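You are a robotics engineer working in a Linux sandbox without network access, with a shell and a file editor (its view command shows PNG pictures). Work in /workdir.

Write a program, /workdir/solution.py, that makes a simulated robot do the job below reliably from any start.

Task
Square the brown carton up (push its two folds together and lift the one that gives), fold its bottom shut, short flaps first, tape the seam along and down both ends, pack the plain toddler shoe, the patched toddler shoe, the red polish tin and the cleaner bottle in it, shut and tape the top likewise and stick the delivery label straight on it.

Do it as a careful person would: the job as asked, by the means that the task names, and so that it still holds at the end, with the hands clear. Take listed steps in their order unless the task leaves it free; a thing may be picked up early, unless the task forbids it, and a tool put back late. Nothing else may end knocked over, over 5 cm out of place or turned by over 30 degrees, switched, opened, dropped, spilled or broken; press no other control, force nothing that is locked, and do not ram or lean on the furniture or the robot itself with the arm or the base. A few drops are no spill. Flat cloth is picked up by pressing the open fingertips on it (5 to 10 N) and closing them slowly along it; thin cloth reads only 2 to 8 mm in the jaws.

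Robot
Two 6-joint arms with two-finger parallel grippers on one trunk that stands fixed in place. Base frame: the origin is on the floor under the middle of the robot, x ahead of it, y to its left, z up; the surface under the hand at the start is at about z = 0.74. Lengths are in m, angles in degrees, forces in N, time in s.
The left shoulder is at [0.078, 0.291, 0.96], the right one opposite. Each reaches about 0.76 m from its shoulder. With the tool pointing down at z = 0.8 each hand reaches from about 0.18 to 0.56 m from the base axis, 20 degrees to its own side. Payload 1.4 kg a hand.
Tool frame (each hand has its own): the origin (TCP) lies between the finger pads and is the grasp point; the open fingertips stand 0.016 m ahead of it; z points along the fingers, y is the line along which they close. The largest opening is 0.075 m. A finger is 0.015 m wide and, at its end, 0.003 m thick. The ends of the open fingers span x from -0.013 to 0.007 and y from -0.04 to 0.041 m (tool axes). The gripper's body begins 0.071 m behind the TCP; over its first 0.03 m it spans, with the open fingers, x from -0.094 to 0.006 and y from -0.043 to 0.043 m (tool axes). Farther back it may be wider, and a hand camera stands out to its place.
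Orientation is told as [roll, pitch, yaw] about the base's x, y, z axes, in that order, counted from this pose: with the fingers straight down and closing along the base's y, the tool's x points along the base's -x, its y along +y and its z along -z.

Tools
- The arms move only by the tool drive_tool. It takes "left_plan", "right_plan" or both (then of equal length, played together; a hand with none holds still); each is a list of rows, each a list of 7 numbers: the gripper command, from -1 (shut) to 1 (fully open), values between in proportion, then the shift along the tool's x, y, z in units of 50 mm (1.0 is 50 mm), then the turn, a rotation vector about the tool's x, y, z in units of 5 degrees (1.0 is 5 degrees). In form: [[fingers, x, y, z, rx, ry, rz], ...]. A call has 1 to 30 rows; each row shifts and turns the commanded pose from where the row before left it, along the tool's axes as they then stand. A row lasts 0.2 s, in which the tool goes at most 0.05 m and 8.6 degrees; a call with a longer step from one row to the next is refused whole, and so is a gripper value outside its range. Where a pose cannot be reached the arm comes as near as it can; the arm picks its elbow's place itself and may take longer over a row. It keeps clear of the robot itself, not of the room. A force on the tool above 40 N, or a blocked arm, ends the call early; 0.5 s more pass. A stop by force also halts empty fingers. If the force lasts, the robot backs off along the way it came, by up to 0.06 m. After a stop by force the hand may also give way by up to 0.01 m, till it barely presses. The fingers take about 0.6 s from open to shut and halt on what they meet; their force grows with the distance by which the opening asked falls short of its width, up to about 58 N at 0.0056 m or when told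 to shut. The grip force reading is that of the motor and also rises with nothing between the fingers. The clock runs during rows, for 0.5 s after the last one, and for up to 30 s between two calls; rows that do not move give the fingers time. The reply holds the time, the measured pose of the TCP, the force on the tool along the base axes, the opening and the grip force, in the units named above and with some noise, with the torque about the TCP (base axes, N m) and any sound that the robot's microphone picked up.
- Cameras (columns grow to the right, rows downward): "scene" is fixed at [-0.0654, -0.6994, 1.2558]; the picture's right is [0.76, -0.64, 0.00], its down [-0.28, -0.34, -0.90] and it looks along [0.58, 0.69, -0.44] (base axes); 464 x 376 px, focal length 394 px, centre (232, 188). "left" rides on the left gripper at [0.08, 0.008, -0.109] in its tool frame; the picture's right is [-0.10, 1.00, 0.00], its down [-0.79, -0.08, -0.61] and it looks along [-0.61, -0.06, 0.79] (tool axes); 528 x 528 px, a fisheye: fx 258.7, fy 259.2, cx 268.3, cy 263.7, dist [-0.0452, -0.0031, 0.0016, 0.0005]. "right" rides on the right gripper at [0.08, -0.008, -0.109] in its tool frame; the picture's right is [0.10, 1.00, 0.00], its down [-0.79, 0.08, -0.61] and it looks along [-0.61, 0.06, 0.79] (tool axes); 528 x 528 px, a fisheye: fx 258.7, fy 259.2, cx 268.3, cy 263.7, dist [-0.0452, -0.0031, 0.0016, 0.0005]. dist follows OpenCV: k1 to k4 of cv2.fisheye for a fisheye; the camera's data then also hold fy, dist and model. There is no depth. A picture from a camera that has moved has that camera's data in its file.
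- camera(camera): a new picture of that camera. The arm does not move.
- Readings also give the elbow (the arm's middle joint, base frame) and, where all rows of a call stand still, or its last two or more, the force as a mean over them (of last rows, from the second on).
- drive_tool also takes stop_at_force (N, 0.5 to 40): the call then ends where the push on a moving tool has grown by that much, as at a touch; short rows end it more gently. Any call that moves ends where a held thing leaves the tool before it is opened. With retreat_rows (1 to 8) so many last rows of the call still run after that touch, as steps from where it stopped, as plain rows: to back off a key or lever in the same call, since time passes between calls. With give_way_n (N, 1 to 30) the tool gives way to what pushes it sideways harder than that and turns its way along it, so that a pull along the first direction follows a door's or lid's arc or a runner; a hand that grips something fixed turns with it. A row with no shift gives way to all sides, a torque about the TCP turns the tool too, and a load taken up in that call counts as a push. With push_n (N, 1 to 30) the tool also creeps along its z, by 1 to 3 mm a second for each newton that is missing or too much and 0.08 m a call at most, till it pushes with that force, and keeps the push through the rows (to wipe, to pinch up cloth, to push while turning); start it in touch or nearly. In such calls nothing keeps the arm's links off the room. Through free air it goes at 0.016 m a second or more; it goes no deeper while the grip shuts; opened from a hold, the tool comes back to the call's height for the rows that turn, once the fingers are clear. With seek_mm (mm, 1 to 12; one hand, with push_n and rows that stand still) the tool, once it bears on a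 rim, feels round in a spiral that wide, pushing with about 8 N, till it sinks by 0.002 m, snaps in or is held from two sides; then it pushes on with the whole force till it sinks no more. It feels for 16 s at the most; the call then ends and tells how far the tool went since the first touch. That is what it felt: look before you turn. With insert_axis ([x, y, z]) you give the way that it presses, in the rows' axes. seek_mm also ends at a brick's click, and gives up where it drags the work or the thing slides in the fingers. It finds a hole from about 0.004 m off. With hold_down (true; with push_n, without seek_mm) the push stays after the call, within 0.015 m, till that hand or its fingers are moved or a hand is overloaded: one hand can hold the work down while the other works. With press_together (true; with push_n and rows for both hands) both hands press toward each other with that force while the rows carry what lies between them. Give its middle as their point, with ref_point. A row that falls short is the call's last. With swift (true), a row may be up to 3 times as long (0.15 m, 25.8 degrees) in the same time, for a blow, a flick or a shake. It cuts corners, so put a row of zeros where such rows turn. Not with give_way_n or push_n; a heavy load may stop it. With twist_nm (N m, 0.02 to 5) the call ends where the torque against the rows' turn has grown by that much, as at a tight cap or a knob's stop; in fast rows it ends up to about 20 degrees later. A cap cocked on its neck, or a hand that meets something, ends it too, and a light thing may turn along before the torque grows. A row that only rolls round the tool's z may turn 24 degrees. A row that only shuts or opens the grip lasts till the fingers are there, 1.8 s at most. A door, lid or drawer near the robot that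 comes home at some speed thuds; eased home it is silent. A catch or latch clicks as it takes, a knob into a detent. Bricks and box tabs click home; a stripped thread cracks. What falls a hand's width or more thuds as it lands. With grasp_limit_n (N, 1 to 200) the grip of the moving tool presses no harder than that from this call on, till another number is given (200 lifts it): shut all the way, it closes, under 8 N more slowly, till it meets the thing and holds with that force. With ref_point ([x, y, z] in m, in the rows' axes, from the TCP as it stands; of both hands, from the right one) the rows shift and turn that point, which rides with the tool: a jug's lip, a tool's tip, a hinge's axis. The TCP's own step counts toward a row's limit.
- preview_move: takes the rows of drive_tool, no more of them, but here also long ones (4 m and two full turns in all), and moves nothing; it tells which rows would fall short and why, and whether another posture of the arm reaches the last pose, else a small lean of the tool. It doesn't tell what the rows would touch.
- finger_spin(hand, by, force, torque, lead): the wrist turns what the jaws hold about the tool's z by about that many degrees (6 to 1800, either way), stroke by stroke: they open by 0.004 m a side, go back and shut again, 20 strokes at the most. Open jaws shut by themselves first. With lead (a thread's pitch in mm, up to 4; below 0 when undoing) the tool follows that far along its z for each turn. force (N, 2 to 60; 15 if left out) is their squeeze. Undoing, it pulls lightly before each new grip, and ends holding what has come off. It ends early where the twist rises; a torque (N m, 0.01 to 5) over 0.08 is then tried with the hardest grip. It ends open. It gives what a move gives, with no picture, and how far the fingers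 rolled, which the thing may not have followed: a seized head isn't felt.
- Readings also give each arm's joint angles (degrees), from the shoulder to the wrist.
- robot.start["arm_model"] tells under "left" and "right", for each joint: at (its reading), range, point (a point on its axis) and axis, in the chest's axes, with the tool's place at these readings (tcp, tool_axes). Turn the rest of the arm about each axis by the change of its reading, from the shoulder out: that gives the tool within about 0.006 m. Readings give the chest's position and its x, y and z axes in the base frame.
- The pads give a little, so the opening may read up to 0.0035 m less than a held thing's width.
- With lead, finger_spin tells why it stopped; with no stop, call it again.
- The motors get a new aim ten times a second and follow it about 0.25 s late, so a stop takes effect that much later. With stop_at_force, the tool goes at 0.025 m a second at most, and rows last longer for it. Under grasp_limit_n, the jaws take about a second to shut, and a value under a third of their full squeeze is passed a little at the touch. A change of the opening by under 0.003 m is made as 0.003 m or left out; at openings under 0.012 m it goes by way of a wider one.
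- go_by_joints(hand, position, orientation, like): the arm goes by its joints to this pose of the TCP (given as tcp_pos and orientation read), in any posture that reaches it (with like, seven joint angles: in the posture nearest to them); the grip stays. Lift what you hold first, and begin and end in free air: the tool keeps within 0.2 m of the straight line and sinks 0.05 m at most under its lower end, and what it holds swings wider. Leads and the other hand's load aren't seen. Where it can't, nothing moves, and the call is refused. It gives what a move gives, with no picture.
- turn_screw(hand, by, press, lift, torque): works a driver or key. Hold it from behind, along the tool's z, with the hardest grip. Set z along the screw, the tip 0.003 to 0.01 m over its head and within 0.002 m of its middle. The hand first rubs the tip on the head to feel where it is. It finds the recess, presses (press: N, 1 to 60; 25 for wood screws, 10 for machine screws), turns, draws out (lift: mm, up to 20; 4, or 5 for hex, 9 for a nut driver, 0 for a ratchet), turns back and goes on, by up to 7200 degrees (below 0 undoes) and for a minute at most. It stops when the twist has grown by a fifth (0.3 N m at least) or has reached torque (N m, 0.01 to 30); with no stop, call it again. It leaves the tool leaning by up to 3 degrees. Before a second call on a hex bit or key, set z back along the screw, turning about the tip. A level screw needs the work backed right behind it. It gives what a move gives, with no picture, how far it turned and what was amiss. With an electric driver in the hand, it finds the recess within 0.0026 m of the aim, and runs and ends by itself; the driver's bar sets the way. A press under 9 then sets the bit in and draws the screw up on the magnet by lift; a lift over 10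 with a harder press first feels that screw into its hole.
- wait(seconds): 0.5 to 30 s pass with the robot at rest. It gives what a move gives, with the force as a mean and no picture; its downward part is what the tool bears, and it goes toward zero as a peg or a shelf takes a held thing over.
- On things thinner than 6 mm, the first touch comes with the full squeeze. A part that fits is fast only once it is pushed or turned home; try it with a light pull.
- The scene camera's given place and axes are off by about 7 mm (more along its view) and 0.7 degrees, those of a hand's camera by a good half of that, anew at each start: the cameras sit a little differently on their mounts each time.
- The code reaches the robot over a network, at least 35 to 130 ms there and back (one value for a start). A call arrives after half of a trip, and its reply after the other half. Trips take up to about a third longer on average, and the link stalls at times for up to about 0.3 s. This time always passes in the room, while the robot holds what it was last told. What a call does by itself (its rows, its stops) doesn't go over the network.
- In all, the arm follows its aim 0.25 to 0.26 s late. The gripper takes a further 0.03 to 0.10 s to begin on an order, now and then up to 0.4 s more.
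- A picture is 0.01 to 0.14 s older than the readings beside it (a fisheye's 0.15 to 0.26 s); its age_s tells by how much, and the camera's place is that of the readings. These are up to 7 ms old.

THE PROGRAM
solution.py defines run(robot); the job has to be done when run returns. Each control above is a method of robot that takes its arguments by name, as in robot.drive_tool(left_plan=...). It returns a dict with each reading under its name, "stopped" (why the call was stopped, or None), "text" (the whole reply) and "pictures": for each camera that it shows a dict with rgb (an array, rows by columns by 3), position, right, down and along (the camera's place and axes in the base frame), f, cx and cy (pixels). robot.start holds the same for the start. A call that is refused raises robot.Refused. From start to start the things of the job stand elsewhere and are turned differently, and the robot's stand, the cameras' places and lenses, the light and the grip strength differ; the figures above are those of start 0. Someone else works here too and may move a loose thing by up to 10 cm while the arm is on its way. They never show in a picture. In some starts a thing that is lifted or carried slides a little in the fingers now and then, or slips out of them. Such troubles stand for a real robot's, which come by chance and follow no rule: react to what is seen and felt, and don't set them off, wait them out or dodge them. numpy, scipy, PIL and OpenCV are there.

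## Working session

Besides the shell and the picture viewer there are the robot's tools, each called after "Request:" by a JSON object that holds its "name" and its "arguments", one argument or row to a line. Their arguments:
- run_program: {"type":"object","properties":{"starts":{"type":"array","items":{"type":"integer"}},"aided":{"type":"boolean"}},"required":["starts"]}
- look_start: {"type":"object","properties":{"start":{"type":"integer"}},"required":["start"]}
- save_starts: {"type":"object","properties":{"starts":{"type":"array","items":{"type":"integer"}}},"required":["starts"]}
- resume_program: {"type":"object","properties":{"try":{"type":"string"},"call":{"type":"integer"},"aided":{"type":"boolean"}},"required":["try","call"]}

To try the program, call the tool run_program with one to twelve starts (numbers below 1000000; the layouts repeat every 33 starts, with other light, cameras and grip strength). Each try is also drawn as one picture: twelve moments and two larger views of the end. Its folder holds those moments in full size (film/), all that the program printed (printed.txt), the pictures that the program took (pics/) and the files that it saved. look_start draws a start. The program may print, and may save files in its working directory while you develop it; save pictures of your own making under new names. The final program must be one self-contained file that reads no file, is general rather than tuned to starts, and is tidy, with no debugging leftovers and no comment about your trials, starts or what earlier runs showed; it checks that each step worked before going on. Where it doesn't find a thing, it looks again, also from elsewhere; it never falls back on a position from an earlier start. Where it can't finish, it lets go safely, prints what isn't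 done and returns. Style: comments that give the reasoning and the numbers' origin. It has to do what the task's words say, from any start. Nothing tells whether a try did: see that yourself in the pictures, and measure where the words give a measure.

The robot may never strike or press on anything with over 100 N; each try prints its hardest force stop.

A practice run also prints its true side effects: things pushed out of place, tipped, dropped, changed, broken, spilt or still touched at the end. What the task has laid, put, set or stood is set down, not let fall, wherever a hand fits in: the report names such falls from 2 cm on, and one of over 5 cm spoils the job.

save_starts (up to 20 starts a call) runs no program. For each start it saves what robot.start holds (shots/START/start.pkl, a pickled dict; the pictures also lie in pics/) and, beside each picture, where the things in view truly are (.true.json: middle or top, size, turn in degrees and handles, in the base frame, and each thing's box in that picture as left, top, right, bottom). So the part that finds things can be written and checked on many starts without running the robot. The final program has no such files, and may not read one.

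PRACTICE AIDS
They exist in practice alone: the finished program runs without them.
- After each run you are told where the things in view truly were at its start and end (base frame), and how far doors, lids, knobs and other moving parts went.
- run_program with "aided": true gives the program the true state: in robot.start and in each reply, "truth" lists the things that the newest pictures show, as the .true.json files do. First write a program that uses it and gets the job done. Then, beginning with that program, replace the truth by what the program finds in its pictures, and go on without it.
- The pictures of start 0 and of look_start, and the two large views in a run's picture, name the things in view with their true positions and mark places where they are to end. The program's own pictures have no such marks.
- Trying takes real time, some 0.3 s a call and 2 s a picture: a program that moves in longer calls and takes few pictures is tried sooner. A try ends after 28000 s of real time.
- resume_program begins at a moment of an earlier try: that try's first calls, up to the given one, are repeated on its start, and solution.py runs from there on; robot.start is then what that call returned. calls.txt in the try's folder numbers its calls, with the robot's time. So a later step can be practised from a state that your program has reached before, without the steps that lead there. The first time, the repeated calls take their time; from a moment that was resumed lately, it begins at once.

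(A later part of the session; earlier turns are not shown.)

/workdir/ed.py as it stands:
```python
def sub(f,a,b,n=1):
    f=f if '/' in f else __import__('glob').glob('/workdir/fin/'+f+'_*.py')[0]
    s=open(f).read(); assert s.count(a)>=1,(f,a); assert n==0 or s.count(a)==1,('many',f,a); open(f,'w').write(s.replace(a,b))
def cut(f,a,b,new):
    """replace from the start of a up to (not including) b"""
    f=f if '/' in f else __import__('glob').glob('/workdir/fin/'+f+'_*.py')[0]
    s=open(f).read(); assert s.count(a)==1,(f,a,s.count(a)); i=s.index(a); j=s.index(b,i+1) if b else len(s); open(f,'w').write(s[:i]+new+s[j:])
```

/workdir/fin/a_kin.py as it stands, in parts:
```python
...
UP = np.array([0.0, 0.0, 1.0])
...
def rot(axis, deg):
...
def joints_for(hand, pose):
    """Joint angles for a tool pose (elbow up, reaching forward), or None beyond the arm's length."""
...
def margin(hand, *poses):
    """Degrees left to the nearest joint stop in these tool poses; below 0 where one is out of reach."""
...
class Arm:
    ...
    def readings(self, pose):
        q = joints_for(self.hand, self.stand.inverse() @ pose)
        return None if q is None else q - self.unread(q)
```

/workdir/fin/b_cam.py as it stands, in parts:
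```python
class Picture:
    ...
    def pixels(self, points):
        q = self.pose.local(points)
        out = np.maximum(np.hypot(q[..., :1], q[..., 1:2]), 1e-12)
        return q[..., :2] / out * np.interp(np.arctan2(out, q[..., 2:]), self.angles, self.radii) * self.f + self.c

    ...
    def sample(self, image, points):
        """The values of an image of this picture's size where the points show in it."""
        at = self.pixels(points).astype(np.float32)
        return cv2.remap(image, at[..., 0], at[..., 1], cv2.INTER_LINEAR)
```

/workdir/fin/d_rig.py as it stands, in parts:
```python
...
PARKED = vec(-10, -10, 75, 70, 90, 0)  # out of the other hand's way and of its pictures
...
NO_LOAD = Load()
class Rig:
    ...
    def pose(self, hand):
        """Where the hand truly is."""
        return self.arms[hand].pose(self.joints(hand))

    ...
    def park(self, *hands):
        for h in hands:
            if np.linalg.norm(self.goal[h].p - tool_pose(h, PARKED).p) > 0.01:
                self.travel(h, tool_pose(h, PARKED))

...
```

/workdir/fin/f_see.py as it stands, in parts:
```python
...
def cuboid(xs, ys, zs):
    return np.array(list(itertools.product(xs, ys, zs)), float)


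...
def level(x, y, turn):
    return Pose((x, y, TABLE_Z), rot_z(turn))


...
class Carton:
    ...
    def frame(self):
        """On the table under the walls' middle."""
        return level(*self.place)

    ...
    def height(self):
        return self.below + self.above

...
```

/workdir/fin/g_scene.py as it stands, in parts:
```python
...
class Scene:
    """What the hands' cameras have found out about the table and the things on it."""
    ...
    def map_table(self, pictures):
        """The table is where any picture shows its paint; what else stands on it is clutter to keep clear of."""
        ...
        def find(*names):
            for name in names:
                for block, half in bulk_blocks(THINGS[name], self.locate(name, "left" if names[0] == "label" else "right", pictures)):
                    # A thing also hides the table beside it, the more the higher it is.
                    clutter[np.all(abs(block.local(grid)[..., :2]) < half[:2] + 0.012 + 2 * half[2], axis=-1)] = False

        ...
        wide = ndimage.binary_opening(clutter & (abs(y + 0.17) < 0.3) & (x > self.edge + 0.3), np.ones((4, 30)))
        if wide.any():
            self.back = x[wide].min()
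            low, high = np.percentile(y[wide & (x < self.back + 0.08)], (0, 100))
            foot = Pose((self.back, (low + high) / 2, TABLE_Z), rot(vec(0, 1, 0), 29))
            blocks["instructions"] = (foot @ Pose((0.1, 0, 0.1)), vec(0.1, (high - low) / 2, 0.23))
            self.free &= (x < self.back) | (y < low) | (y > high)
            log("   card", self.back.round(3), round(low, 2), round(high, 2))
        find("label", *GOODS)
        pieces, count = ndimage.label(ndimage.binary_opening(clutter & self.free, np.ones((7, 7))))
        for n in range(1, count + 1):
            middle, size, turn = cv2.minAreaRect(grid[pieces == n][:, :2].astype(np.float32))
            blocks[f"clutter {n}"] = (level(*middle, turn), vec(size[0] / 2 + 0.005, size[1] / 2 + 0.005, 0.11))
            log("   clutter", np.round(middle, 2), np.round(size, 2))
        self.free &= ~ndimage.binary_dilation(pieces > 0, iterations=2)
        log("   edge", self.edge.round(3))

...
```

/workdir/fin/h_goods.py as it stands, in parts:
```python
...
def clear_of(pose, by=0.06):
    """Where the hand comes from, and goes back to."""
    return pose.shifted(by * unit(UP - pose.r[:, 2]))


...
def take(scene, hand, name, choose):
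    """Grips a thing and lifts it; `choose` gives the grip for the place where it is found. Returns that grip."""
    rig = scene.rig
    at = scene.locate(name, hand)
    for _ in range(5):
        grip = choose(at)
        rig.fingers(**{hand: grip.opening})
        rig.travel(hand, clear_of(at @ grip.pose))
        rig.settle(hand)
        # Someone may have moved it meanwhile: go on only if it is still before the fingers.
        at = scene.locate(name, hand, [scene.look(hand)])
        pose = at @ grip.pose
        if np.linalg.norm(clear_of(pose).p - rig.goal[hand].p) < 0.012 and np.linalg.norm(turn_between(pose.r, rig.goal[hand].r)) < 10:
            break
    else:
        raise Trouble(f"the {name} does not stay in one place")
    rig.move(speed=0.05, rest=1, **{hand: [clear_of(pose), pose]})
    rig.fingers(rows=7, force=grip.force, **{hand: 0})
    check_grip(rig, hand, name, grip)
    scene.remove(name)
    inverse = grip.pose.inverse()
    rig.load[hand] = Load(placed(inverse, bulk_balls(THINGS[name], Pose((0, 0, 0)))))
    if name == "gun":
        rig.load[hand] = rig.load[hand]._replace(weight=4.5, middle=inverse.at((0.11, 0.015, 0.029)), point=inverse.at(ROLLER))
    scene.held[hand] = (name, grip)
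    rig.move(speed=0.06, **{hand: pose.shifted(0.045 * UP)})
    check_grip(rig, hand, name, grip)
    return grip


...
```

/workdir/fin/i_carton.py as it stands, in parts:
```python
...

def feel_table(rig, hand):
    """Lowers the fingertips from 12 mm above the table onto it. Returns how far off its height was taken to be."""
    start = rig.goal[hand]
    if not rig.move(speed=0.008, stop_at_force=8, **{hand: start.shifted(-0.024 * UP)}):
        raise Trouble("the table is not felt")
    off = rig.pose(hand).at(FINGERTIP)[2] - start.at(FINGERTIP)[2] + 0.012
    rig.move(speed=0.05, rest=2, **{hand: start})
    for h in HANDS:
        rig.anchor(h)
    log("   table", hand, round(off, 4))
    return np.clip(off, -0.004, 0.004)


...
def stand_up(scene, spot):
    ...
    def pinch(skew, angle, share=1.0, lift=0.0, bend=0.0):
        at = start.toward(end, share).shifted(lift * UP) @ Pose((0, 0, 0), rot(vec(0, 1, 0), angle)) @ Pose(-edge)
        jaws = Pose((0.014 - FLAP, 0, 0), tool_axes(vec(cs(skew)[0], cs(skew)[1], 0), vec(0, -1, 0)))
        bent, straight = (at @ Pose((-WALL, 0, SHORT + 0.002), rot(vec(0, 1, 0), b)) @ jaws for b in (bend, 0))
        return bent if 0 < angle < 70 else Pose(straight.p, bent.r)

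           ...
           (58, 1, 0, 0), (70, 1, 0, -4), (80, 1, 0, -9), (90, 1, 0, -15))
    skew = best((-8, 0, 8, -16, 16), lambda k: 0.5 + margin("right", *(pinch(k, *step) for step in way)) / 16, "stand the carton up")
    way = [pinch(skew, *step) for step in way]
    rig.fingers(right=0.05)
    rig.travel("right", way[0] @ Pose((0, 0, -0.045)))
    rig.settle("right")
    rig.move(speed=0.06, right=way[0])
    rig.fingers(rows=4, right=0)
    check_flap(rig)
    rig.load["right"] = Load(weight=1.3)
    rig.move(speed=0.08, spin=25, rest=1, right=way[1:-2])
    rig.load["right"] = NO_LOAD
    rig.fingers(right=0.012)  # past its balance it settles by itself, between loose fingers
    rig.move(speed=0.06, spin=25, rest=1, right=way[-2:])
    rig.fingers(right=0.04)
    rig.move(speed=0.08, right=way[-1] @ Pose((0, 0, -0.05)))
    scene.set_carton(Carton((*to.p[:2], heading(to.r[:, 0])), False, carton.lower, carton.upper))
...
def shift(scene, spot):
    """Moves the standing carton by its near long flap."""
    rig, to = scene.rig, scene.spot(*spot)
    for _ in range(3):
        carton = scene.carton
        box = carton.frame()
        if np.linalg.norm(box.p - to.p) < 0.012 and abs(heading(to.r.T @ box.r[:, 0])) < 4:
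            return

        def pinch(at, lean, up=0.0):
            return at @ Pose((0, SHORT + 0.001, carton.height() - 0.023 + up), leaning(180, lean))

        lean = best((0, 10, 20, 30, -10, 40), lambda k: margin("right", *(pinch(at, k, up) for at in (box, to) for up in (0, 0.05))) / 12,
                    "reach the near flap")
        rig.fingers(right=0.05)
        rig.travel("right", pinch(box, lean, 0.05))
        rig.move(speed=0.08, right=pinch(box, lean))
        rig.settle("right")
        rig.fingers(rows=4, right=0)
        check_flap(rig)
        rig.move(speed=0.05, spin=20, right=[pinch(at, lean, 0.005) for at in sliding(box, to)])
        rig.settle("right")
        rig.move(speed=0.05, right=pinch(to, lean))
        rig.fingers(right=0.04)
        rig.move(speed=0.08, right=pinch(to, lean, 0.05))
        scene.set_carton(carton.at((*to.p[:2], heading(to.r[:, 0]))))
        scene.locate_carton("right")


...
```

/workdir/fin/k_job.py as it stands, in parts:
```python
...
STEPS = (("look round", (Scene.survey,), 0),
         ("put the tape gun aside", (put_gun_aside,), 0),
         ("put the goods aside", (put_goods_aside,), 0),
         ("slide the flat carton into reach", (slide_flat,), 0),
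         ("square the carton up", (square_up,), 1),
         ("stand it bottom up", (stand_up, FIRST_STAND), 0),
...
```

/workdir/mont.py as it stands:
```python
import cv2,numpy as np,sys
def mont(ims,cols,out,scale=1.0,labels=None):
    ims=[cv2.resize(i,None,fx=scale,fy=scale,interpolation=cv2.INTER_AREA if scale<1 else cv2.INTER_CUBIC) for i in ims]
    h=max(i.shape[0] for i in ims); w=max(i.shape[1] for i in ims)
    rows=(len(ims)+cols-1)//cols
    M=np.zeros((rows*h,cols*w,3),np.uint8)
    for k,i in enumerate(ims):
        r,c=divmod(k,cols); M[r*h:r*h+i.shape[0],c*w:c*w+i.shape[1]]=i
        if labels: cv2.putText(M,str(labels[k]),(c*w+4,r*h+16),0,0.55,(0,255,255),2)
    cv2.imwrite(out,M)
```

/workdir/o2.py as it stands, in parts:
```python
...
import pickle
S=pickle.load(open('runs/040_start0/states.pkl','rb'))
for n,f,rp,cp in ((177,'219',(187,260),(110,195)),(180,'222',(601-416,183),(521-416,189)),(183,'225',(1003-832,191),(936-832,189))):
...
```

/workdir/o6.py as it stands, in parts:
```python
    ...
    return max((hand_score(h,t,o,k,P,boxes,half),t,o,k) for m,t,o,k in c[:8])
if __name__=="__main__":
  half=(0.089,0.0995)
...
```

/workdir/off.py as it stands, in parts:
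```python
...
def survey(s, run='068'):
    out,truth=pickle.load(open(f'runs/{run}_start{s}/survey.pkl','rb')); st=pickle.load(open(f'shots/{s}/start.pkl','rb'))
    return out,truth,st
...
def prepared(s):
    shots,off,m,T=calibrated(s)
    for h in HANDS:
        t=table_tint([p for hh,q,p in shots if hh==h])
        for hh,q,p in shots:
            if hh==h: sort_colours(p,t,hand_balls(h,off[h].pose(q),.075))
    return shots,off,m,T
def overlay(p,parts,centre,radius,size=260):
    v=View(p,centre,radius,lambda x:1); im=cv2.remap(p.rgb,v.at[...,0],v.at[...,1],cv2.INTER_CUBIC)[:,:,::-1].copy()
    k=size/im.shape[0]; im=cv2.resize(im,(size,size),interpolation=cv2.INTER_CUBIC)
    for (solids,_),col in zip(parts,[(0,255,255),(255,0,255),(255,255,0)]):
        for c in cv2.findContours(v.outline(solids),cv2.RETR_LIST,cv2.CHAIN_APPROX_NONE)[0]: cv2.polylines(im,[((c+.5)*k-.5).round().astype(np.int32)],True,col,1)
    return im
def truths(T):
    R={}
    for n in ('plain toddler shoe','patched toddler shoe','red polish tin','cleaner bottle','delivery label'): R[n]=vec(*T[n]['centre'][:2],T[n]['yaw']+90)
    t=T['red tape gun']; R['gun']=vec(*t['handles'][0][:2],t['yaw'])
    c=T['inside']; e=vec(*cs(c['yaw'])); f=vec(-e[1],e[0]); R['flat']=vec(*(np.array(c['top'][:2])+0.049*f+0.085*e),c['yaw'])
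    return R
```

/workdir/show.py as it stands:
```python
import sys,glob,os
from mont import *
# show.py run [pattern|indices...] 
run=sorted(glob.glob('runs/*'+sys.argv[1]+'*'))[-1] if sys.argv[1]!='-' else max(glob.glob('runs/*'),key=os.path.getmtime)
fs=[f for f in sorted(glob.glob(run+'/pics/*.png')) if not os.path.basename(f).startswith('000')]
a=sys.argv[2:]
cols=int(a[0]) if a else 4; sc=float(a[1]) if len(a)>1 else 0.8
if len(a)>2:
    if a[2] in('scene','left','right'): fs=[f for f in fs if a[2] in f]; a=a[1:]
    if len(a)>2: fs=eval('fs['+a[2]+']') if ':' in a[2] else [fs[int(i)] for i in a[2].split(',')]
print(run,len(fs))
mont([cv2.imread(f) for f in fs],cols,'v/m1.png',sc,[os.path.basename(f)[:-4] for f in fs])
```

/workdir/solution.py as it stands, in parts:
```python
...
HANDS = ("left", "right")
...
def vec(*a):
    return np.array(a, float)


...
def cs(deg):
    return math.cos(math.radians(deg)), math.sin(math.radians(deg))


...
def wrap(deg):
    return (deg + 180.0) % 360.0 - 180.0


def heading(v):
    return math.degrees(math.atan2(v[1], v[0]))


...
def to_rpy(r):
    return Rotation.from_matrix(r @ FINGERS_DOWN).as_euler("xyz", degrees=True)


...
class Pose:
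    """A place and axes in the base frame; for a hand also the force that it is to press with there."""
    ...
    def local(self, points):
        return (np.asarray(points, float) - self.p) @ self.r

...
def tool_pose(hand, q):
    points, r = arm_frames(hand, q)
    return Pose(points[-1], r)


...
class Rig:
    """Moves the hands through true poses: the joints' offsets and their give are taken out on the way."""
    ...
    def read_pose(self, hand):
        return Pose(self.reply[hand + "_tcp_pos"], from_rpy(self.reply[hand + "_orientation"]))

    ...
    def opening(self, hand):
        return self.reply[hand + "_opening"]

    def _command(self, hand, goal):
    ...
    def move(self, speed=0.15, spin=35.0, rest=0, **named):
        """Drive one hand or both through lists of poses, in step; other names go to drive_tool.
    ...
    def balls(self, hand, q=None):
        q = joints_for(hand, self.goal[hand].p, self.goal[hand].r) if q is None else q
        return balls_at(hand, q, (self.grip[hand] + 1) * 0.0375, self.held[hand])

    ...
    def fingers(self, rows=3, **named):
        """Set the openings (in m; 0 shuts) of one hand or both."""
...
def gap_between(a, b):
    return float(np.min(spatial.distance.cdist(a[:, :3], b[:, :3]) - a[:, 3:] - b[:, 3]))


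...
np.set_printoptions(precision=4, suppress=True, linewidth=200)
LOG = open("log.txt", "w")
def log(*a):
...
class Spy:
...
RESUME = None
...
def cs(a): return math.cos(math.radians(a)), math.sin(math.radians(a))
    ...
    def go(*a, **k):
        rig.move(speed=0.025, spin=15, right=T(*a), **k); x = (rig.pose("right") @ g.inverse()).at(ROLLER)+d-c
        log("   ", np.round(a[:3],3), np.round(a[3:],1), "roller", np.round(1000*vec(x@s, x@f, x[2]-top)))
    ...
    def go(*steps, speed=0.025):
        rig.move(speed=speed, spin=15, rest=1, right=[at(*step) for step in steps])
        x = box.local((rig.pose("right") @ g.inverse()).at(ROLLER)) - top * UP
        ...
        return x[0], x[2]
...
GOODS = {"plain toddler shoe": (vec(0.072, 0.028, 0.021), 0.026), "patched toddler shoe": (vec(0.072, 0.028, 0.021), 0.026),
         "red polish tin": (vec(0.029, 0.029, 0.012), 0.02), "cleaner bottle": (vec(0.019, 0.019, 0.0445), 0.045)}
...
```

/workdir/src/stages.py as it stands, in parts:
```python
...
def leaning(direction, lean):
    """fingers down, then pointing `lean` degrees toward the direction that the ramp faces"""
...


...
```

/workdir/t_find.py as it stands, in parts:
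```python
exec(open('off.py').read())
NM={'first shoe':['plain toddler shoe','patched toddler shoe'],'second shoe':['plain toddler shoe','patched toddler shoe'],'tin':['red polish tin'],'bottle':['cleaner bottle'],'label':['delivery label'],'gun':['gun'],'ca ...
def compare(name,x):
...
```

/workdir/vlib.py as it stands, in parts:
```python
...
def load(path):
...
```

```bash
cd /workdir; sed -i "s/'first shoe':\['plain toddler shoe','patched toddler shoe'\],'second shoe'/'plain shoe':['plain toddler shoe','patched toddler shoe'],'patched shoe'/" t_find.py; cat > t1.py <<'E'
exec(open('off.py').read())
ims=[]
for s in (7,13,15,19,21,31):
    shots,off,m,T=prepared(s); R=truths(T); P=[p for h,_,p in shots]
    for n in ('plain toddler shoe','patched toddler shoe'):
        L=level(*R[n]); c=L.p+.025*UP
        def sh(p):
            at=p.pixels(c); r=c-p.pose.p
            return (np.linalg.norm(at-p.c)<230 and p.hidden[int(at[1]),int(at[0])]==0)*-r[2]/(r@r)
        p=max(P,key=sh); ims.append(overlay(p,[],c,.085,165))
        toe=L.at(cuboid((0.04,0.048,0.056),(-0.008,0,0.008),(0.022,)))[None]
        print(np.round([sum(p.sample(p.colours[k].astype(np.float32),toe).mean() for p in P) for k in('brown','red','white')],1),end=' ')
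    print()
mont(ims,6,'v/m1.png')
E
python3 t1.py
```

```text
[ 0.  11.2  0.1] [2.8 7.7 0. ] 
[ 0.  10.3  0.1] [2.2 6.4 0. ] 
[0.  7.9 0. ] [4.2 5.4 0.1] 
[0.  9.5 0. ] [0.6 9.8 0.1] 
[ 0.  13.3  0. ] [4.  8.8 0. ] 
[0.  9.9 0. ] [ 4.5 10.   0. ] 
```

View /workdir/v/m1.png

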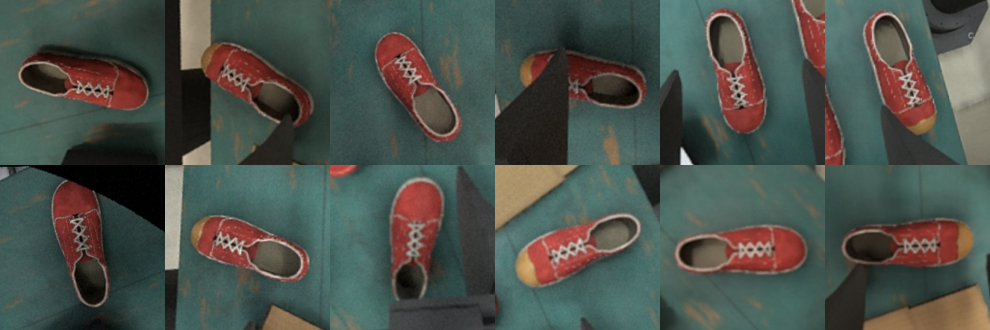

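```bash
cd /workdir; python3 - <<'E'
from ed import *
sub('g','''        find("label", *GOODS)
''','''        find("label", *GOODS)
        # The patch is a tan cap on the toe.
        shoes, toe = [self.places[name] for name in GOODS[:2]], cuboid((0.054, 0.06, 0.066), (-0.006, 0, 0.006), (0.018,))
        shoes.sort(key=lambda at: sum(p.sample(np.float32(p.colours["brown"]), level(*at).at(toe)[None]).sum() for p in pictures))
        for name, place in zip(GOODS, shoes):
            self.put(name, place)
''')
E
cat >> fin/k_job.py <<'E'


def let_go(scene):
    """After a setback: puts down what is held, draws the hands back and parks them."""
    rig = scene.rig
    for h in HANDS:
        rig.load[h] = rig.load[h] if scene.held[h] else NO_LOAD
    if not any(scene.held.values()):
        rig.fingers(**{h: max(rig.opening(h) + 0.012, 0.02) for h in HANDS})
    rig.move(speed=0.05, **{h: clear_of(rig.pose(h), 0.03) for h in HANDS})
    rig.park(*HANDS)


def run(robot):
    robot = spied(robot)  # dev
    scene, done, setbacks = Scene(Rig(robot)), 0, collections.Counter()
    done = resumed(scene)  # dev
    while done < len(STEPS):
        what, (step, *arguments), back = STEPS[done]
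        if checkpoint(scene, done): return  # dev
        try:
            step(scene, *arguments)
            done += 1
        except (Trouble, robot.Refused) as trouble:
            print(f"Trying to {what}: {trouble}")
            if halted(scene, trouble): return  # dev
            setbacks[done] += 1
            let_go(scene)
            if setbacks[done] > 2:
                print("Not done:", "; ".join(what for what, _, _ in STEPS[done:]))
                return
            done -= back
E
mkdir -p dev; cat > dev/spy.py <<'E'


# ---- development only ----
import pickle, zlib, time, traceback
np.set_printoptions(precision=4, suppress=True, linewidth=200)
LOG = open("log.txt", "w"); STATES = {}; SPY = None
def log(*a): print(*a, file=LOG, flush=True)
def flat(x):
    n = type(x).__name__
    if n in ("Load", "Grip"): return {"__nt": n, "v": [flat(v) for v in x]}
    if n in ("Pose", "Arm", "Carton", "Rig", "Scene"): return {"__cls": n, "v": {k: flat(v) for k, v in x.__dict__.items() if k not in ("robot", "reply")}}
    if isinstance(x, dict): return {k: flat(v) for k, v in x.items()}
    if isinstance(x, (list, tuple)): return type(x)(flat(v) for v in x)
    return x
def unflat(x):
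    if isinstance(x, dict) and "__nt" in x: return globals()[x["__nt"]](*[unflat(v) for v in x["v"]])
    if isinstance(x, dict) and "__cls" in x:
        o = object.__new__(globals()[x["__cls"]]); o.__dict__.update(unflat(x["v"])); return o
    if isinstance(x, dict): return {k: unflat(v) for k, v in x.items()}
    if isinstance(x, (list, tuple)): return type(x)(unflat(v) for v in x)
    return x
class Spy:
    def __init__(s, robot):
        s.robot, s.start, s.Refused, s.n, s.truth, s.now, s.rig, s.said = robot, robot.start, robot.Refused, 0, {}, {}, None, ""
        s.note(robot.start)
    def note(s, r):
        if r.get("truth"): s.now = {t["name"].replace("brown carton ", ""): t for t in r["truth"]}; s.truth.update(s.now)
    def angles(s):
        return " ".join("%s=%.0f" % ("".join(w[:2] if i == 0 else w[0] for i, w in enumerate(n.split())), t["now"]) for n, t in sorted(s.now.items()) if "now" in t and abs(t["now"]) > 3 and n not in ("back wall", "right wall"))
    def __getattr__(s, name):
        def call(**k):
            r = getattr(s.robot, name)(**k); s.n += 1; s.note(r)
            if name == "camera":
                log("#%d cam %s" % (s.n, k["camera"]), s.angles() if s.angles() != s.said else ""); s.said = s.angles()
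            elif name != "wait":
                t = "#%d" % s.n
                for h in HANDS:
                    if h + "_plan" in k and s.rig:
                        t += " %s%s F%s o%.0f e%s" % (h[0].upper(), np.round(1000 * r[h + "_tcp_pos"]).astype(int).tolist(), np.round(r[h + "_ft_force"]).astype(int).tolist(), r[h + "_opening"] * 1000,
                                                      np.round((r[h + "_tcp_pos"] - s.rig.aim[h].p) * 1000).astype(int).tolist())
                extra = [l for l in r["text"].split("\n") if not l.startswith(("clock", "left_", "right_", "chest", "left joints", "right joints", "truth"))]
                log(t.replace(", ", ","), *["!" + e[:150] for e in extra if e])
            return r
        return call
def spied(robot):
    global SPY
    SPY = Spy(robot); return SPY
def resumed(scene):
    rig = scene.rig; done = 0
    if RESUME:
        SPY.n, done, blob = RESUME; old = unflat(pickle.loads(zlib.decompress(blob)))
        rig.__dict__.update(old.__dict__.pop("rig").__dict__); scene.__dict__.update(old.__dict__)
    SPY.rig = rig; SPY.first = done
    return done
def checkpoint(scene, done):
    log("== %d %s  call %d t%.0f cpu%.0f" % (done, STEPS[done][0], SPY.n, scene.rig.reply["clock"], time.process_time()))
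    STATES[SPY.n] = (SPY.n, done, zlib.compress(pickle.dumps(flat(scene)))); pickle.dump(STATES, open("states.pkl", "wb"))
    if done == UNTIL and "dev_end" in globals(): dev_end(scene)
    return done == UNTIL
def halted(scene, trouble):
    log("TROUBLE", trouble, "|", " < ".join(f.name for f in traceback.extract_tb(trouble.__traceback__)[:0:-1] if f.name[0] != "<"))
    if HALT and not DRY:
        for c in ("scene", "left", "right"): SPY.camera(camera=c)
    return HALT
TRUE = {"plain shoe": "plain toddler shoe", "patched shoe": "patched toddler shoe", "tin": "red polish tin", "bottle": "cleaner bottle", "label": "delivery label"}
def true_place(name):
    T = SPY.now
    if name in TRUE and TRUE[name] in T: t = T[TRUE[name]]; return vec(*t["centre"][:2], t["yaw"] + 90), t["centre"][2], t.get("tilt", 0)
    if name == "gun" and "red tape gun" in T: t = T["red tape gun"]; return vec(*t["handles"][0][:2], t["yaw"]), t["handles"][0][2], t.get("tilt", 0)
    if name == "carton" and "brown carton" in T:
        t = T["brown carton"]; e = vec(*cs(t["yaw"])); return vec(*(t["centre"][:2] + 0.085 * e), t["yaw"]), 0, 0
    if name == "box" and "brown carton" in T and "back wall" in T:
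        return vec(*(np.add(T["brown carton"]["centre"], T["back wall"]["centre"]) / 2)[:2], T["brown carton"]["yaw"]), 0, 0
def compare(name, x):
    if x is None: return None
    x = x.place if name == "box" else x; t = true_place(name); out = "%.3f %.3f %.0f" % tuple(x)
    if t is None: return out
    d = x - t[0]; turn = 0 if name in ("tin", "bottle") else (d[2] + 90) % 180 - 90 if name == "box" else wrap(d[2])
    return out + " off %.0f %.0f %.0f" % (*d[:2] * 1000, turn) + (" tilt %s" % t[2] if t[2] > 3 else "")
def peek(name, frame):
    if not SPY.truth or DRY: return ""
    SPY.camera(camera="right"); t = true_place(name)
    return name if t is None else "%s %s turn %.0f tilt %s" % (name, np.round(1000 * frame.local((*t[0][:2], t[1]))), wrap(t[0][2] - heading(frame.r[:, 0])), t[2])
DRY = False
E
cat > go.py <<'E'
# go.py [run call] [until=N] [halt=0] [dry=0] [end=file]: build the development program, and dry-run it when it resumes
import sys,glob,pickle,subprocess
opt=dict(a.split('=') for a in sys.argv[1:] if '=' in a); pos=[a for a in sys.argv[1:] if '=' not in a]; R=None
if pos:
    run=sorted(glob.glob('runs/'+pos[0]+'*'))[0]; S=pickle.load(open(run+'/states.pkl','rb'))
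    R=[v for v in S.values() if v[1]==int(pos[1])][int(opt.get('nth',0))]; print(run,'call',R[0])
src=''.join(open(f).read() for f in sorted(glob.glob('fin/[a-z]_*.py')))+open('dev/spy.py').read()
if 'end' in opt: src+=open(opt['end']).read()
src+='UNTIL = %s\nHALT = %s\nRESUME = %r\n'%(opt.get('until',-1),opt.get('halt',1),R)
open('solution.py','w').write(src); compile(src,'solution.py','exec')
if R and opt.get('dry','1')=='1': subprocess.run('python3 dry.py',shell=True)
E
cat > dry.py <<'E'
# dry run of solution.py against an ideal robot, with the perception taken out: dry.py [state files or run dirs]
import pickle,sys,os,glob,time,numpy as np
src=open('/workdir/solution.py').read(); start0=pickle.load(open('/workdir/shots/0/start.pkl','rb'))
def one(R,tag,full=True):
    os.makedirs('/tmp/dry/'+tag,exist_ok=True); os.chdir('/tmp/dry/'+tag); t0=time.time()
    ns={}; exec(compile(src,'/workdir/solution.py','exec'),ns); g=type('G',(),{})(); g.__dict__=ns
    if R: ns['RESUME']=R
    ns['DRY']=ns['HALT']=True; ns['print']=lambda *a,**k: (print(*a,**k) if k else None); ns.pop('dev_end',None)
    old=g.unflat(pickle.loads(g.zlib.decompress(ns['RESUME'][2])))
    class Fake:
        class Refused(Exception): pass
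        def __init__(s): s.r=dict(start0,text='',stopped=None,truth=None); s.P=dict(old.rig.aim); s.show(); s.start=s.r
        def show(s):
            for h in g.HANDS: s.r[h+'_tcp_pos']=s.P[h].p; s.r[h+'_orientation']=g.to_rpy(s.P[h].r)
            return s.r
        def camera(s,**k): return s.r
        def wait(s,**k): return s.r
        def go_by_joints(s,**k): return s.r
        def drive_tool(s,**k):
            s.r=dict(s.r)
            for h in g.HANDS:
                for row in k.get(h+'_plan',[]):
                    row=np.array(row); assert np.linalg.norm(row[1:4])<=1 and np.linalg.norm(row[4:])<=8.6/5,row
                    s.P[h]=s.P[h]@g.Pose(row[1:4]*0.05,g.Rotation.from_rotvec(np.radians(row[4:]*5)).as_matrix()); s.r[h+'_opening']=(row[0]+1)*0.0375
            return s.show()
    g.Scene.look=lambda s,h: None; g.Scene.search=lambda s,n,p: s.put(n,s.places[n]) or True; g.Scene.fit_carton=lambda s,p,c,*a,**k: (c,1.0)
    ns['check_grip']=ns['check_flap']=lambda *a: None; ns['feel_table']=lambda *a: 0.0
    exec(open('/workdir/dev/drypatch.py').read(),ns)
    cmd=g.Rig._command; over={}
    def command(s,h,goal):
        q=s.arms[h].readings(goal)
        if q is not None:
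            o=max(np.max(g.JOINT_LO-q),np.max(q-g.JOINT_HI))
            if o>0: k=list(ns['STATES'].values())[-1][1]; over[k,h[0]]=max(over.get((k,h[0]),0),round(o,1))
        return cmd(s,h,goal)
    g.Rig._command=command
    play=g.Rig._play; near={}
    def _play(s,aims,o):
        r=play(s,aims,o); gap=g.gap_between(*[s.balls(h) for h in g.HANDS])
        if gap<0.012: k=list(ns['STATES'].values())[-1][1]; near[k]=min(near.get(k,99),round(1000*gap))
        return r
    g.Rig._play=_play
    try: g.run(Fake())
    except Exception: import traceback; traceback.print_exc(limit=-3)
    L=open('log.txt').read().split('\n'); step='';low=[]
    for l in L:
        if l.startswith('=='): step=l.split()[1]
        if l.startswith('   best') and float(l.split()[-1])<0.5: low.append(step+':'+l[8:])
        if l.startswith('TROUBLE'): low.append(step+':'+l)
    print(tag,'dry to step',step,'%.0fs'%(time.time()-t0),'over',' '.join('%d%s:%g'%(*k,v) for k,v in over.items()),'near',near,'|'.join(low),flush=True)
if __name__=='__main__':
    if len(sys.argv)==1: one(None,'resume')
    for f in sys.argv[1:]:
        f=os.path.join('/workdir',f); S=pickle.load(open(f if f.endswith('.pkl') else f+'/states.pkl','rb'))
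        one([v for v in S.values() if v[1]==1][0],os.path.basename(f).replace('.pkl',''))
E
echo "" > dev/drypatch.py; mkdir -p st; cat > t_state.py <<'E'
exec(open('off.py').read())
import zlib
exec(open('dev/spy.py').read().replace('open("log.txt", "w")','open("/tmp/l.txt","w")')); compare=lambda *a:''
for s in (7,13,15,19,21,31):
    shots,off,m,T=prepared(s); P=[p for _,_,p in shots]; st=survey(s)[2]; R=truths(T)
    rig=Rig(type('R',(),{'start':st})()); rig.arms=off; sc=Scene(rig); sc.map_table(P)
    print(s,np.linalg.norm((sc.places['plain shoe']-R['plain toddler shoe'])[:2]).round(3))
    for h in HANDS: rig.goal[h]=tool_pose(h,PARKED); rig.aim[h]=rig._command(h,rig.goal[h])
    pickle.dump({0:(0,1,zlib.compress(pickle.dumps(flat(sc))))},open(f'st/{s}.pkl','wb'))
E
python3 t_state.py; python3 go.py; python3 dry.py st/7.pkl
```

```text
7 0.003
13 0.002
15 0.009
19 0.005
21 0.001
31 0.004
7 dry to step 7 3s over  near {} 7:TROUBLE no way is found to reach the near flap | best < shift
```

```bash
cd /workdir; grep -h "^shift" runs/0{47,66}_start0/log.txt; cat > t1.py <<'E'
import glob
for f in sorted(glob.glob('/workdir/fin/[a-k]_*.py')): exec(compile(open(f).read(),f,'exec'))
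np.set_printoptions(precision=0,suppress=True,linewidth=200)
for at in (level(.385,-.18,108),level(.415,-.175,122),level(.46,-.18,108),level(.47,-.175,122)):
    for lean in (-20,-10,0,10,20):
        print(lean,[joints_for('right',at@Pose((0,.086,.26+up),rot((1,0,0),-t)@leaning(180,lean)))[3:] for up,t in ((0,0),(.035,0),(.035,10))],end=' ;')
    print()
E
python3 t1.py
```

```text
shift 0 -5.326668940038687
shift 0 15.353133570714135
-20 [array([81., 71., 71.]), array([89., 71., 71.]), array([80., 68., 69.])] ;-10 [array([80., 80., 77.]), array([88., 80., 77.]), array([78., 78., 76.])] ;0 [array([80., 90., 83.]), array([88., 90., 83.]), array([78., 89., 83.])] ;10 [array([ 81., 100.,  90.]), array([ 89., 100.,  90.]), array([ 79., 100.,  90.])] ;20 [array([ 83., 110.,  97.]), array([ 91., 110.,  97.]), array([ 82., 111.,  98.])] ;
-20 [array([88., 73., 56.]), array([96., 73., 56.]), array([87., 68., 52.])] ;-10 [array([84., 81., 61.]), array([92., 81., 61.]), array([82., 76., 58.])] ;0 [array([81., 90., 66.]), array([89., 90., 66.]), array([78., 86., 64.])] ;10 [array([78., 99., 71.]), array([86., 99., 71.]), array([75., 96., 69.])] ;20 [array([ 76., 109.,  76.]), array([ 84., 109.,  76.]), array([ 73., 107.,  75.])] ;
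-20 [array([84., 71., 71.]), array([92., 71., 71.]), array([80., 68., 69.])] ;-10 [array([82., 80., 76.]), array([91., 80., 76.]), array([78., 78., 75.])] ;0 [array([82., 90., 81.]), array([90., 90., 81.]), array([78., 88., 80.])] ;10 [array([ 82., 100.,  86.]), array([ 91., 100.,  86.]), array([78., 99., 85.])] ;20 [array([ 83., 110.,  91.]), array([ 92., 110.,  91.]), array([ 79., 110.,  91.])] ;
-20 [array([93., 73., 56.]), array([102.,  73.,  56.]), array([90., 68., 53.])] ;-10 [array([88., 81., 60.]), array([97., 81., 60.]), array([85., 76., 58.])] ;0 [array([84., 90., 65.]), array([93., 90., 65.]), array([80., 85., 63.])] ;10 [array([80., 99., 69.]), array([89., 99., 69.]), array([76., 95., 67.])] ;20 [array([ 77., 109.,  73.]), array([ 85., 109.,  73.]), array([ 73., 106.,  72.])] ;
```

```bash
cd /workdir; python3 - <<'E'
from ed import *
sub('i','''            return at @ Pose((0, SHORT + 0.001, carton.height() - 0.023 + up), leaning(180, lean))
''','''            # Higher up, the wrist can't point straight down.
            return at @ Pose((0, SHORT + 0.001, carton.height() - 0.023 + up), rot(vec(1, 0, 0), -250 * up) @ leaning(180, lean))
''')
sub('i','''lambda k: margin("right", *(pinch(at, k, up) for at in (box, to) for up in (0, 0.05))) / 12,''','''lambda k: 0.5 + margin("right", pinch(box, k), pinch(to, k)) / 10,''')
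E
python3 go.py; python3 dry.py st/{7,13,15,19,21,31}.pkl
```

```text
7 dry to step 23 14s over  near {9: 5} 
13 dry to step 23 15s over  near {9: 5} 
15 dry to step 1 1s over  near {} 1:TROUBLE no way is found to carry the gun | best < choose < take < carry < put_gun_aside
19 dry to step 23 17s over  near {9: 5} 
21 dry to step 23 13s over  near {9: 5} 
31 dry to step 23 16s over  near {9: 5} 
```

Request:
{"name": "run_program", "arguments": {
  "starts": [7],
  "aided": true
}}

```text
start 7: the program ran to its end; ended at 130 s after 81 calls; force stops 0; side effects: none; picture: runs/069_start7/film.png
truly, at the start (base frame, m): brown carton middle [0.341, -0.132, 0.742], turned -103.0 degrees; plain toddler shoe middle [0.297, 0.27, 0.761], turned -32.0 degrees; brown carton inside top [0.292, -0.122, 0.828], turned -103.0 degrees; patched toddler shoe middle [0.231, 0.091, 0.761], turned 64.0 degrees; red polish tin middle [0.563, 0.111, 0.752], turned 117.0 degrees; cleaner bottle middle [0.456, 0.102, 0.784], turned -172.0 degrees; delivery label middle [0.43, 0.252, 0.815], turned -107.0 degrees; brown carton left bottom flap middle [0.256, -0.077, 0.749], turned to 0.0 degrees (shut 90.0, open 0.0); brown carton front bottom flap middle [0.244, -0.111, 0.742], turned to 0.0 degrees (shut 90.0, open 0.0); brown carton left wall middle [0.348, -0.098, 0.749], turned to 2.0 degrees (shut 90.0, open 0.0); label feeder middle [0.455, 0.245, 0.777], turned -107.0 degrees; brown carton left top flap middle [0.441, -0.119, 0.749], turned to 0.0 degrees (shut 90.0, open 0.0); brown carton front top flap middle [0.437, -0.154, 0.742], turned to 0.0 degrees (shut 90.0, open 0.0); brown carton back bottom flap middle [0.207, -0.276, 0.752], turned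 to 0.0 degrees (shut 90.0, open 0.0); brown carton back wall middle [0.304, -0.298, 0.752], turned to 178.0 degrees (shut 90.0, open 0.0); brown carton right bottom flap middle [0.203, -0.312, 0.745], turned to -0.0 degrees (shut 90.0, open 0.0)
truly, at the end (base frame, m): brown carton middle [0.341, -0.132, 0.742], turned -103.0 degrees; plain toddler shoe middle [0.297, 0.27, 0.761], turned -32.0 degrees; brown carton inside top [0.292, -0.122, 0.828], turned -103.0 degrees; patched toddler shoe middle [0.231, 0.091, 0.761], turned 64.0 degrees; red polish tin middle [0.563, 0.111, 0.752], turned 117.0 degrees; cleaner bottle middle [0.456, 0.102, 0.784], turned -172.0 degrees; delivery label middle [0.43, 0.252, 0.815], turned -107.0 degrees; brown carton left wall middle [0.348, -0.098, 0.749], turned to 2.0 degrees (shut 90.0, open 0.0); brown carton left bottom flap middle [0.256, -0.077, 0.749], turned to 0.0 degrees (shut 90.0, open 0.0); brown carton front bottom flap middle [0.244, -0.111, 0.742], turned to 0.0 degrees (shut 90.0, open 0.0); brown carton left top flap middle [0.441, -0.119, 0.749], turned to 0.0 degrees (shut 90.0, open 0.0); brown carton front top flap middle [0.437, -0.154, 0.742], turned to 0.0 degrees (shut 90.0, open 0.0); brown carton back wall middle [0.304, -0.298, 0.752], turned to 178.0 degrees (shut 90.0, open 0.0); brown carton back bottom flap middle [0.207, -0.276, 0.752], turned to 0.0 degrees (shut 90.0, open 0.0); brown carton back top flap middle [0.4, -0.32, 0.752], turned to 0.0 degrees (shut 90.0, open 0.0); brown carton right wall middle [0.296, -0.333, 0.745], turned to 2.0 degrees (shut 90.0, open 0.0)
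truly, parts that move: brown carton left bottom flap turns from 90 (shut) to 0 (open) degrees: 0 at the start, 0 to 0 on the way, 0 at the end; brown carton front bottom flap turns from 90 (shut) to 0 (open) degrees: 0 at the start, 0 to 0 on the way, 0 at the end; brown carton left wall turns from 90 (shut) to 0 (open) degrees: 2 at the start, 2 to 2 on the way, 2 at the end; brown carton left top flap turns from 90 (shut) to 0 (open) degrees: 0 at the start, 0 to 0 on the way, 0 at the end; brown carton front top flap turns from 90 (shut) to 0 (open) degrees: 0 at the start, 0 to 0 on the way, 0 at the end; brown carton back bottom flap turns from 90 (shut) to 0 (open) degrees: 0 at the start, 0 to 0 on the way, 0 at the end; brown carton back wall turns from 90 (shut) to 0 (open) degrees: 178 at the start, 178 to 178 on the way, 178 at the end; brown carton right bottom flap turns from 90 (shut) to 0 (open) degrees: -0 at the start, -0 to -0 on the way, -0 at the end
Trying to slide the flat carton into reach: the left hand finds no free way to [ 0.355 -0.063  0.803]
```

```bash
cd /workdir; cat > lg.sh <<'E'
#!/bin/bash
# lg.sh [run] [first step] [last step]: compact log; A=1 shows every call
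r=$(ls -d runs/${1:-}* | tail -n 1); echo $r
awk -v a=${2:-0} -v b=${3:-99} '/^==/{n=$2} n>=a&&n<=b' $r/log.txt | { [ -n "$A" ] && cat || grep -vE '^#[0-9]+( [LR]\[[^!]*| cam [a-z]+ *|)$'; } | sed -E 's/  +/ /g; s/heard: //; s/\b0\././g' | grep -vE "${X:-^zzz}" | cut -c1-${W:-190}
E
A=1 ./lg.sh 069 | grep -vE "^#([0-9]|[1-5][0-9]) "; python3 show.py 069 3 0.6 -3:
```

```text
runs/069_start7
== 0 look round call 0 t0 cpu0
calibrate 1072 [190 141 188 203 159 51 123 178 152 118 102 60 60 62 61 159 109 28] miss .39 play .68 errors .77
 search gun .364 -.518 10 off 9 3 1 q0.80
 search carton .326 -.215 -102 q0.86
 card .64 -.37 .04
 search label .432 .254 -16 off 2 2 1 q0.42
 search plain shoe .299 .272 418 off 2 2 -0 q0.55
 search patched shoe .230 .091 156 off -1 0 2 q0.49
 search tin .565 .114 0 off 2 3 0 q0.83
 search bottle .458 .103 0 off 2 1 0 q1.06
 clutter [ .39 -.77] [.06 .05]
 clutter [ .66 -.78] [.09 .09]
 clutter [ .77 -.8 ] [.05 .09]
 clutter [ .75 -.6 ] [.03 .03]
 clutter [.8 .24] [.27 .13]
 edge .17
== 1 put the tape gun aside call 56 t74 cpu19
 best reach the left fold 0 1
 best reach the left fold 0 1
 search gun .364 -.520 10 off 9 1 1 q0.72
 best carry the gun 1
#60 R[0,0,1,0,0,1,0,0,1,0,0,1,0,0,1,0,0,1,0,0,1,0,0,1,0,0,1,0,0,1,0,0,1,0,0,1,0,0,1,0,0,1,0,0,1,0,0,1,0,0,1,0,0,1,0,0,1,0,0,1,0,0,1,0,0,1,0,0,1,0,0,1,0,0,1,0,0,1,0,0,1,0,0,1,0,0,1,0,0,1,0,0,
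#61 R[0,-1,1,0,-1,1,0,-1,1,0,-1,1,0,-1,1,0,-1,1,0,-1,1,0,-1,1,0,-1,1,0,-1,1,0,-1,1,0,-1,1,0,-1,1,0,-1,1,0,-1,1,0,-1,1,0,-1,1,0,-1,1,0,-1,1,0,-1,1,0,-1,1,0,-1,1,0,-1,1,0,-1,1,0,-1,1,0,-1,1,0,
#62 R[0,-1,1,0,-1,1,0,-1,1,0,-1,1,0,-1,1,0,-1,1,0,-1,1,0,-1,1,0,-1,1,0,-1,1,0,-1,1,0,-1,1,0,-1,1,0,-1,1,0,-1,1,0,-1,1,0,-1,1,0,-1,1,0,-1,1,0,-1,1,0,-1,1,0,-1,1,0,-1,1,0,-1,1,0,-1,1,0,-1,1,0,
#64 cam right 
 search gun .362 -.519 10 off 7 2 1 q0.86
#65 R[0,-1,1,0,-1,1,0,-1,1,0,-1,1,0,-1,1,0,-1,1,0,-1,1,0,-1,1,0,-1,1,0,-1,1,0,-1,1,0,-1,1,0,-1,1,0,-1,1,0,-1,1,0,-1,1,0,-1,1,0,-1,1,0,-1,1,0,-1,1,0,-1,1,0,-1,1,0,-1,1,0,-1,1,0,-1,1,0,-1,1,0,
#66 R[0,-1,1,0,-1,1,0,-1,1,0,-1,1,0,-1,1,0,-1,1,0,-1,1,0,-1,1,0,-1,1,0,-1,1,0,-1,1,0,-1,1,0,-1,1,0,-1,1,0,-1,1,0,-1,1,0,-1,1,0,-1,1,0,-1,1,0,-1,1,0,-1,1,0,-1,1,0,-1,1,0,-1,1,0,-1,1,0,-1,1,0,
#67 R[0,-1,1,0,-1,1,0,-1,1,0,-1,1,0,-1,1,0,-1,1,0,-1,1,0,-1,1,0,-1,1,0,-1,1,0,-1,1,0,-1,1,0,-1,1,0,-1,1,0,-1,1,0,-1,1,0,-1,1,0,-1,1,0,-1,1,0,-1,1,0,-1,1,0,-1,1,0,-1,1,0,-1,1,0,-1,1,0,-1,1,0,
#68 R[0,-1,1,0,-1,1,0,-1,1,0,-1,1,0,-1,1,0,-1,1,0,-1,1,0,-1,1,0,-1,1,0,-1,1,0,-1,1,0,-1,1,0,-1,1,0,-1,1,0,-1,1,0,-1,1,0,-1,1,0,-1,1,0,-1,1,0,-1,1,0,-1,1,0,-1,1,0,-1,1,0,-1,1,0,-1,1,0,-1,1,0,
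#69 R[0,-1,1,0,-1,1,0,-1,1,0,-1,1,0,-1,1,0,-1,1,0,-1,1,0,-1,1,0,-1,1,0,-1,1,0,-1,1,0,-1,1,0,-1,1,0,-1,1,0,-1,1,0,-1,1,0,-1,1,0,-1,1,0,-1,1,0,-1,1,0,-1,1,0,-1,1,0,-1,1,0,-1,1,0,-1,1,0,-1,1,0,
#70 R[0,-1,1,0,-1,1,0,-1,1,0,-1,1,0,-1,1,0,-1,1,0,-1,1,0,-1,1,0,-1,1,0,-1,1,0,-1,1,0,-1,1,0,-1,1,0,-1,1,0,-1,1,0,-1,1,0,-1,1,0,-1,1,0,-1,1,0,-1,1,0,-1,1,0,-1,1,0,-1,1,0,-1,1,0,-1,1,0,-1,1,0,
#71 R[0,-1,1,0,-1,1,0,-1,1,0,-1,1,0,-1,1,0,-1,1,0,-1,1,0,-1,1,0,-1,1,0,-1,1,0,-1,1,0,-1,1,0,-1,1,0,-1,1,0,-1,1,0,-1,1,0,-1,1,0,-1,1,0,-1,1,0,-1,1,0,-1,1,0,-1,1,0,-1,1,0,-1,1,0,-1,1,0,-1,1,0,
#72 R[0,-1,1,0,-1,1,0,-1,1,0,-1,1,0,-1,1,0,-1,1,0,-1,1,0,-1,1,0,-1,1,0,-1,1,0,-1,1,0,-1,1,0,-1,1,0,-1,1,0,-1,1,0,-1,1,0,-1,1,0,-1,1,0,-1,1,0,-1,1,0,-1,1,0,-1,1,0,-1,1,0,-1,1,0,-1,1,0,-1,1,0,
#73 R[0,-1,1,0,-1,1,0,-1,1,0,-1,1,0,-1,1,0,-1,1,0,-1,1,0,-1,1,0,-1,1,0,-1,1,0,-1,1,0,-1,1,0,-1,1,0,-1,1,0,-1,1,0,-1,1,0,-1,1,0,-1,1,0,-1,1,0,-1,1,0,-1,1,0,-1,1,0,-1,1,0,-1,1,0,-1,1,0,-1,1,0,
#74 R[0,0,1,0,0,1,0,0,1,0,0,1,0,0,1,0,0,1,0,0,1,0,0,1,0,0,1,0,0,1,0,0,1,0,0,1,0,0,1,0,0,1,0,0,1,0,0,1,0,0,1,0,0,1,0,0,1,0,0,1,0,0,1,0,0,1,0,0,1,0,0,1,0,0,1,0,0,1,0,0,1,0,0,1,0,0,1,0,0,1,0,0,
== 2 put the goods aside call 74 t117 cpu19
 best reach the left fold 0 1
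 best reach the left fold 0 1
== 3 slide the flat carton into reach call 74 t117 cpu19
#75 R[0,0,1,0,0,1,0,0,1,0,0,1,0,0,1,0,0,1,0,0,1,0,0,1,0,0,1,0,0,1,0,0,1,0,0,1,0,0,1,0,0,1,0,0,1,0,0,1,0,0,1,0,0,1,0,0,1,0,0,1,0,0,1,0,0,1,0,0,1,0,0,1,0,0,1,0,0,1,0,0,1,0,0,1,0,0,1,0,0,1,0,0,
#77 cam right 
 search carton .326 -.218 -102 q0.79
 best reach the flat carton 25 1
 best reach the flat carton 15 1
#78 L[0,0,1,0,0,1,0,0,1,0,0,1,0,0,1,0,0,1,0,0,1,0,0,1,0,0,1,0,0,1,0,0,1,0,0,1,0,0,1,0,0,1,0,0,1,0,0,1,0,0,1,0,0,1,0,0,1,0,0,1,0,0,1,0,0,1,0,0,1,0,0,1,0,0,1,0,0,1,0,0,1,0,0,1,0,0,1,0,0,1,0,0,
TROUBLE the left hand finds no free way to [ .355 -.063 .803] | travel < slide_flat
#79 cam scene 
#80 cam left 
#81 cam right 
runs/069_start7 3
```

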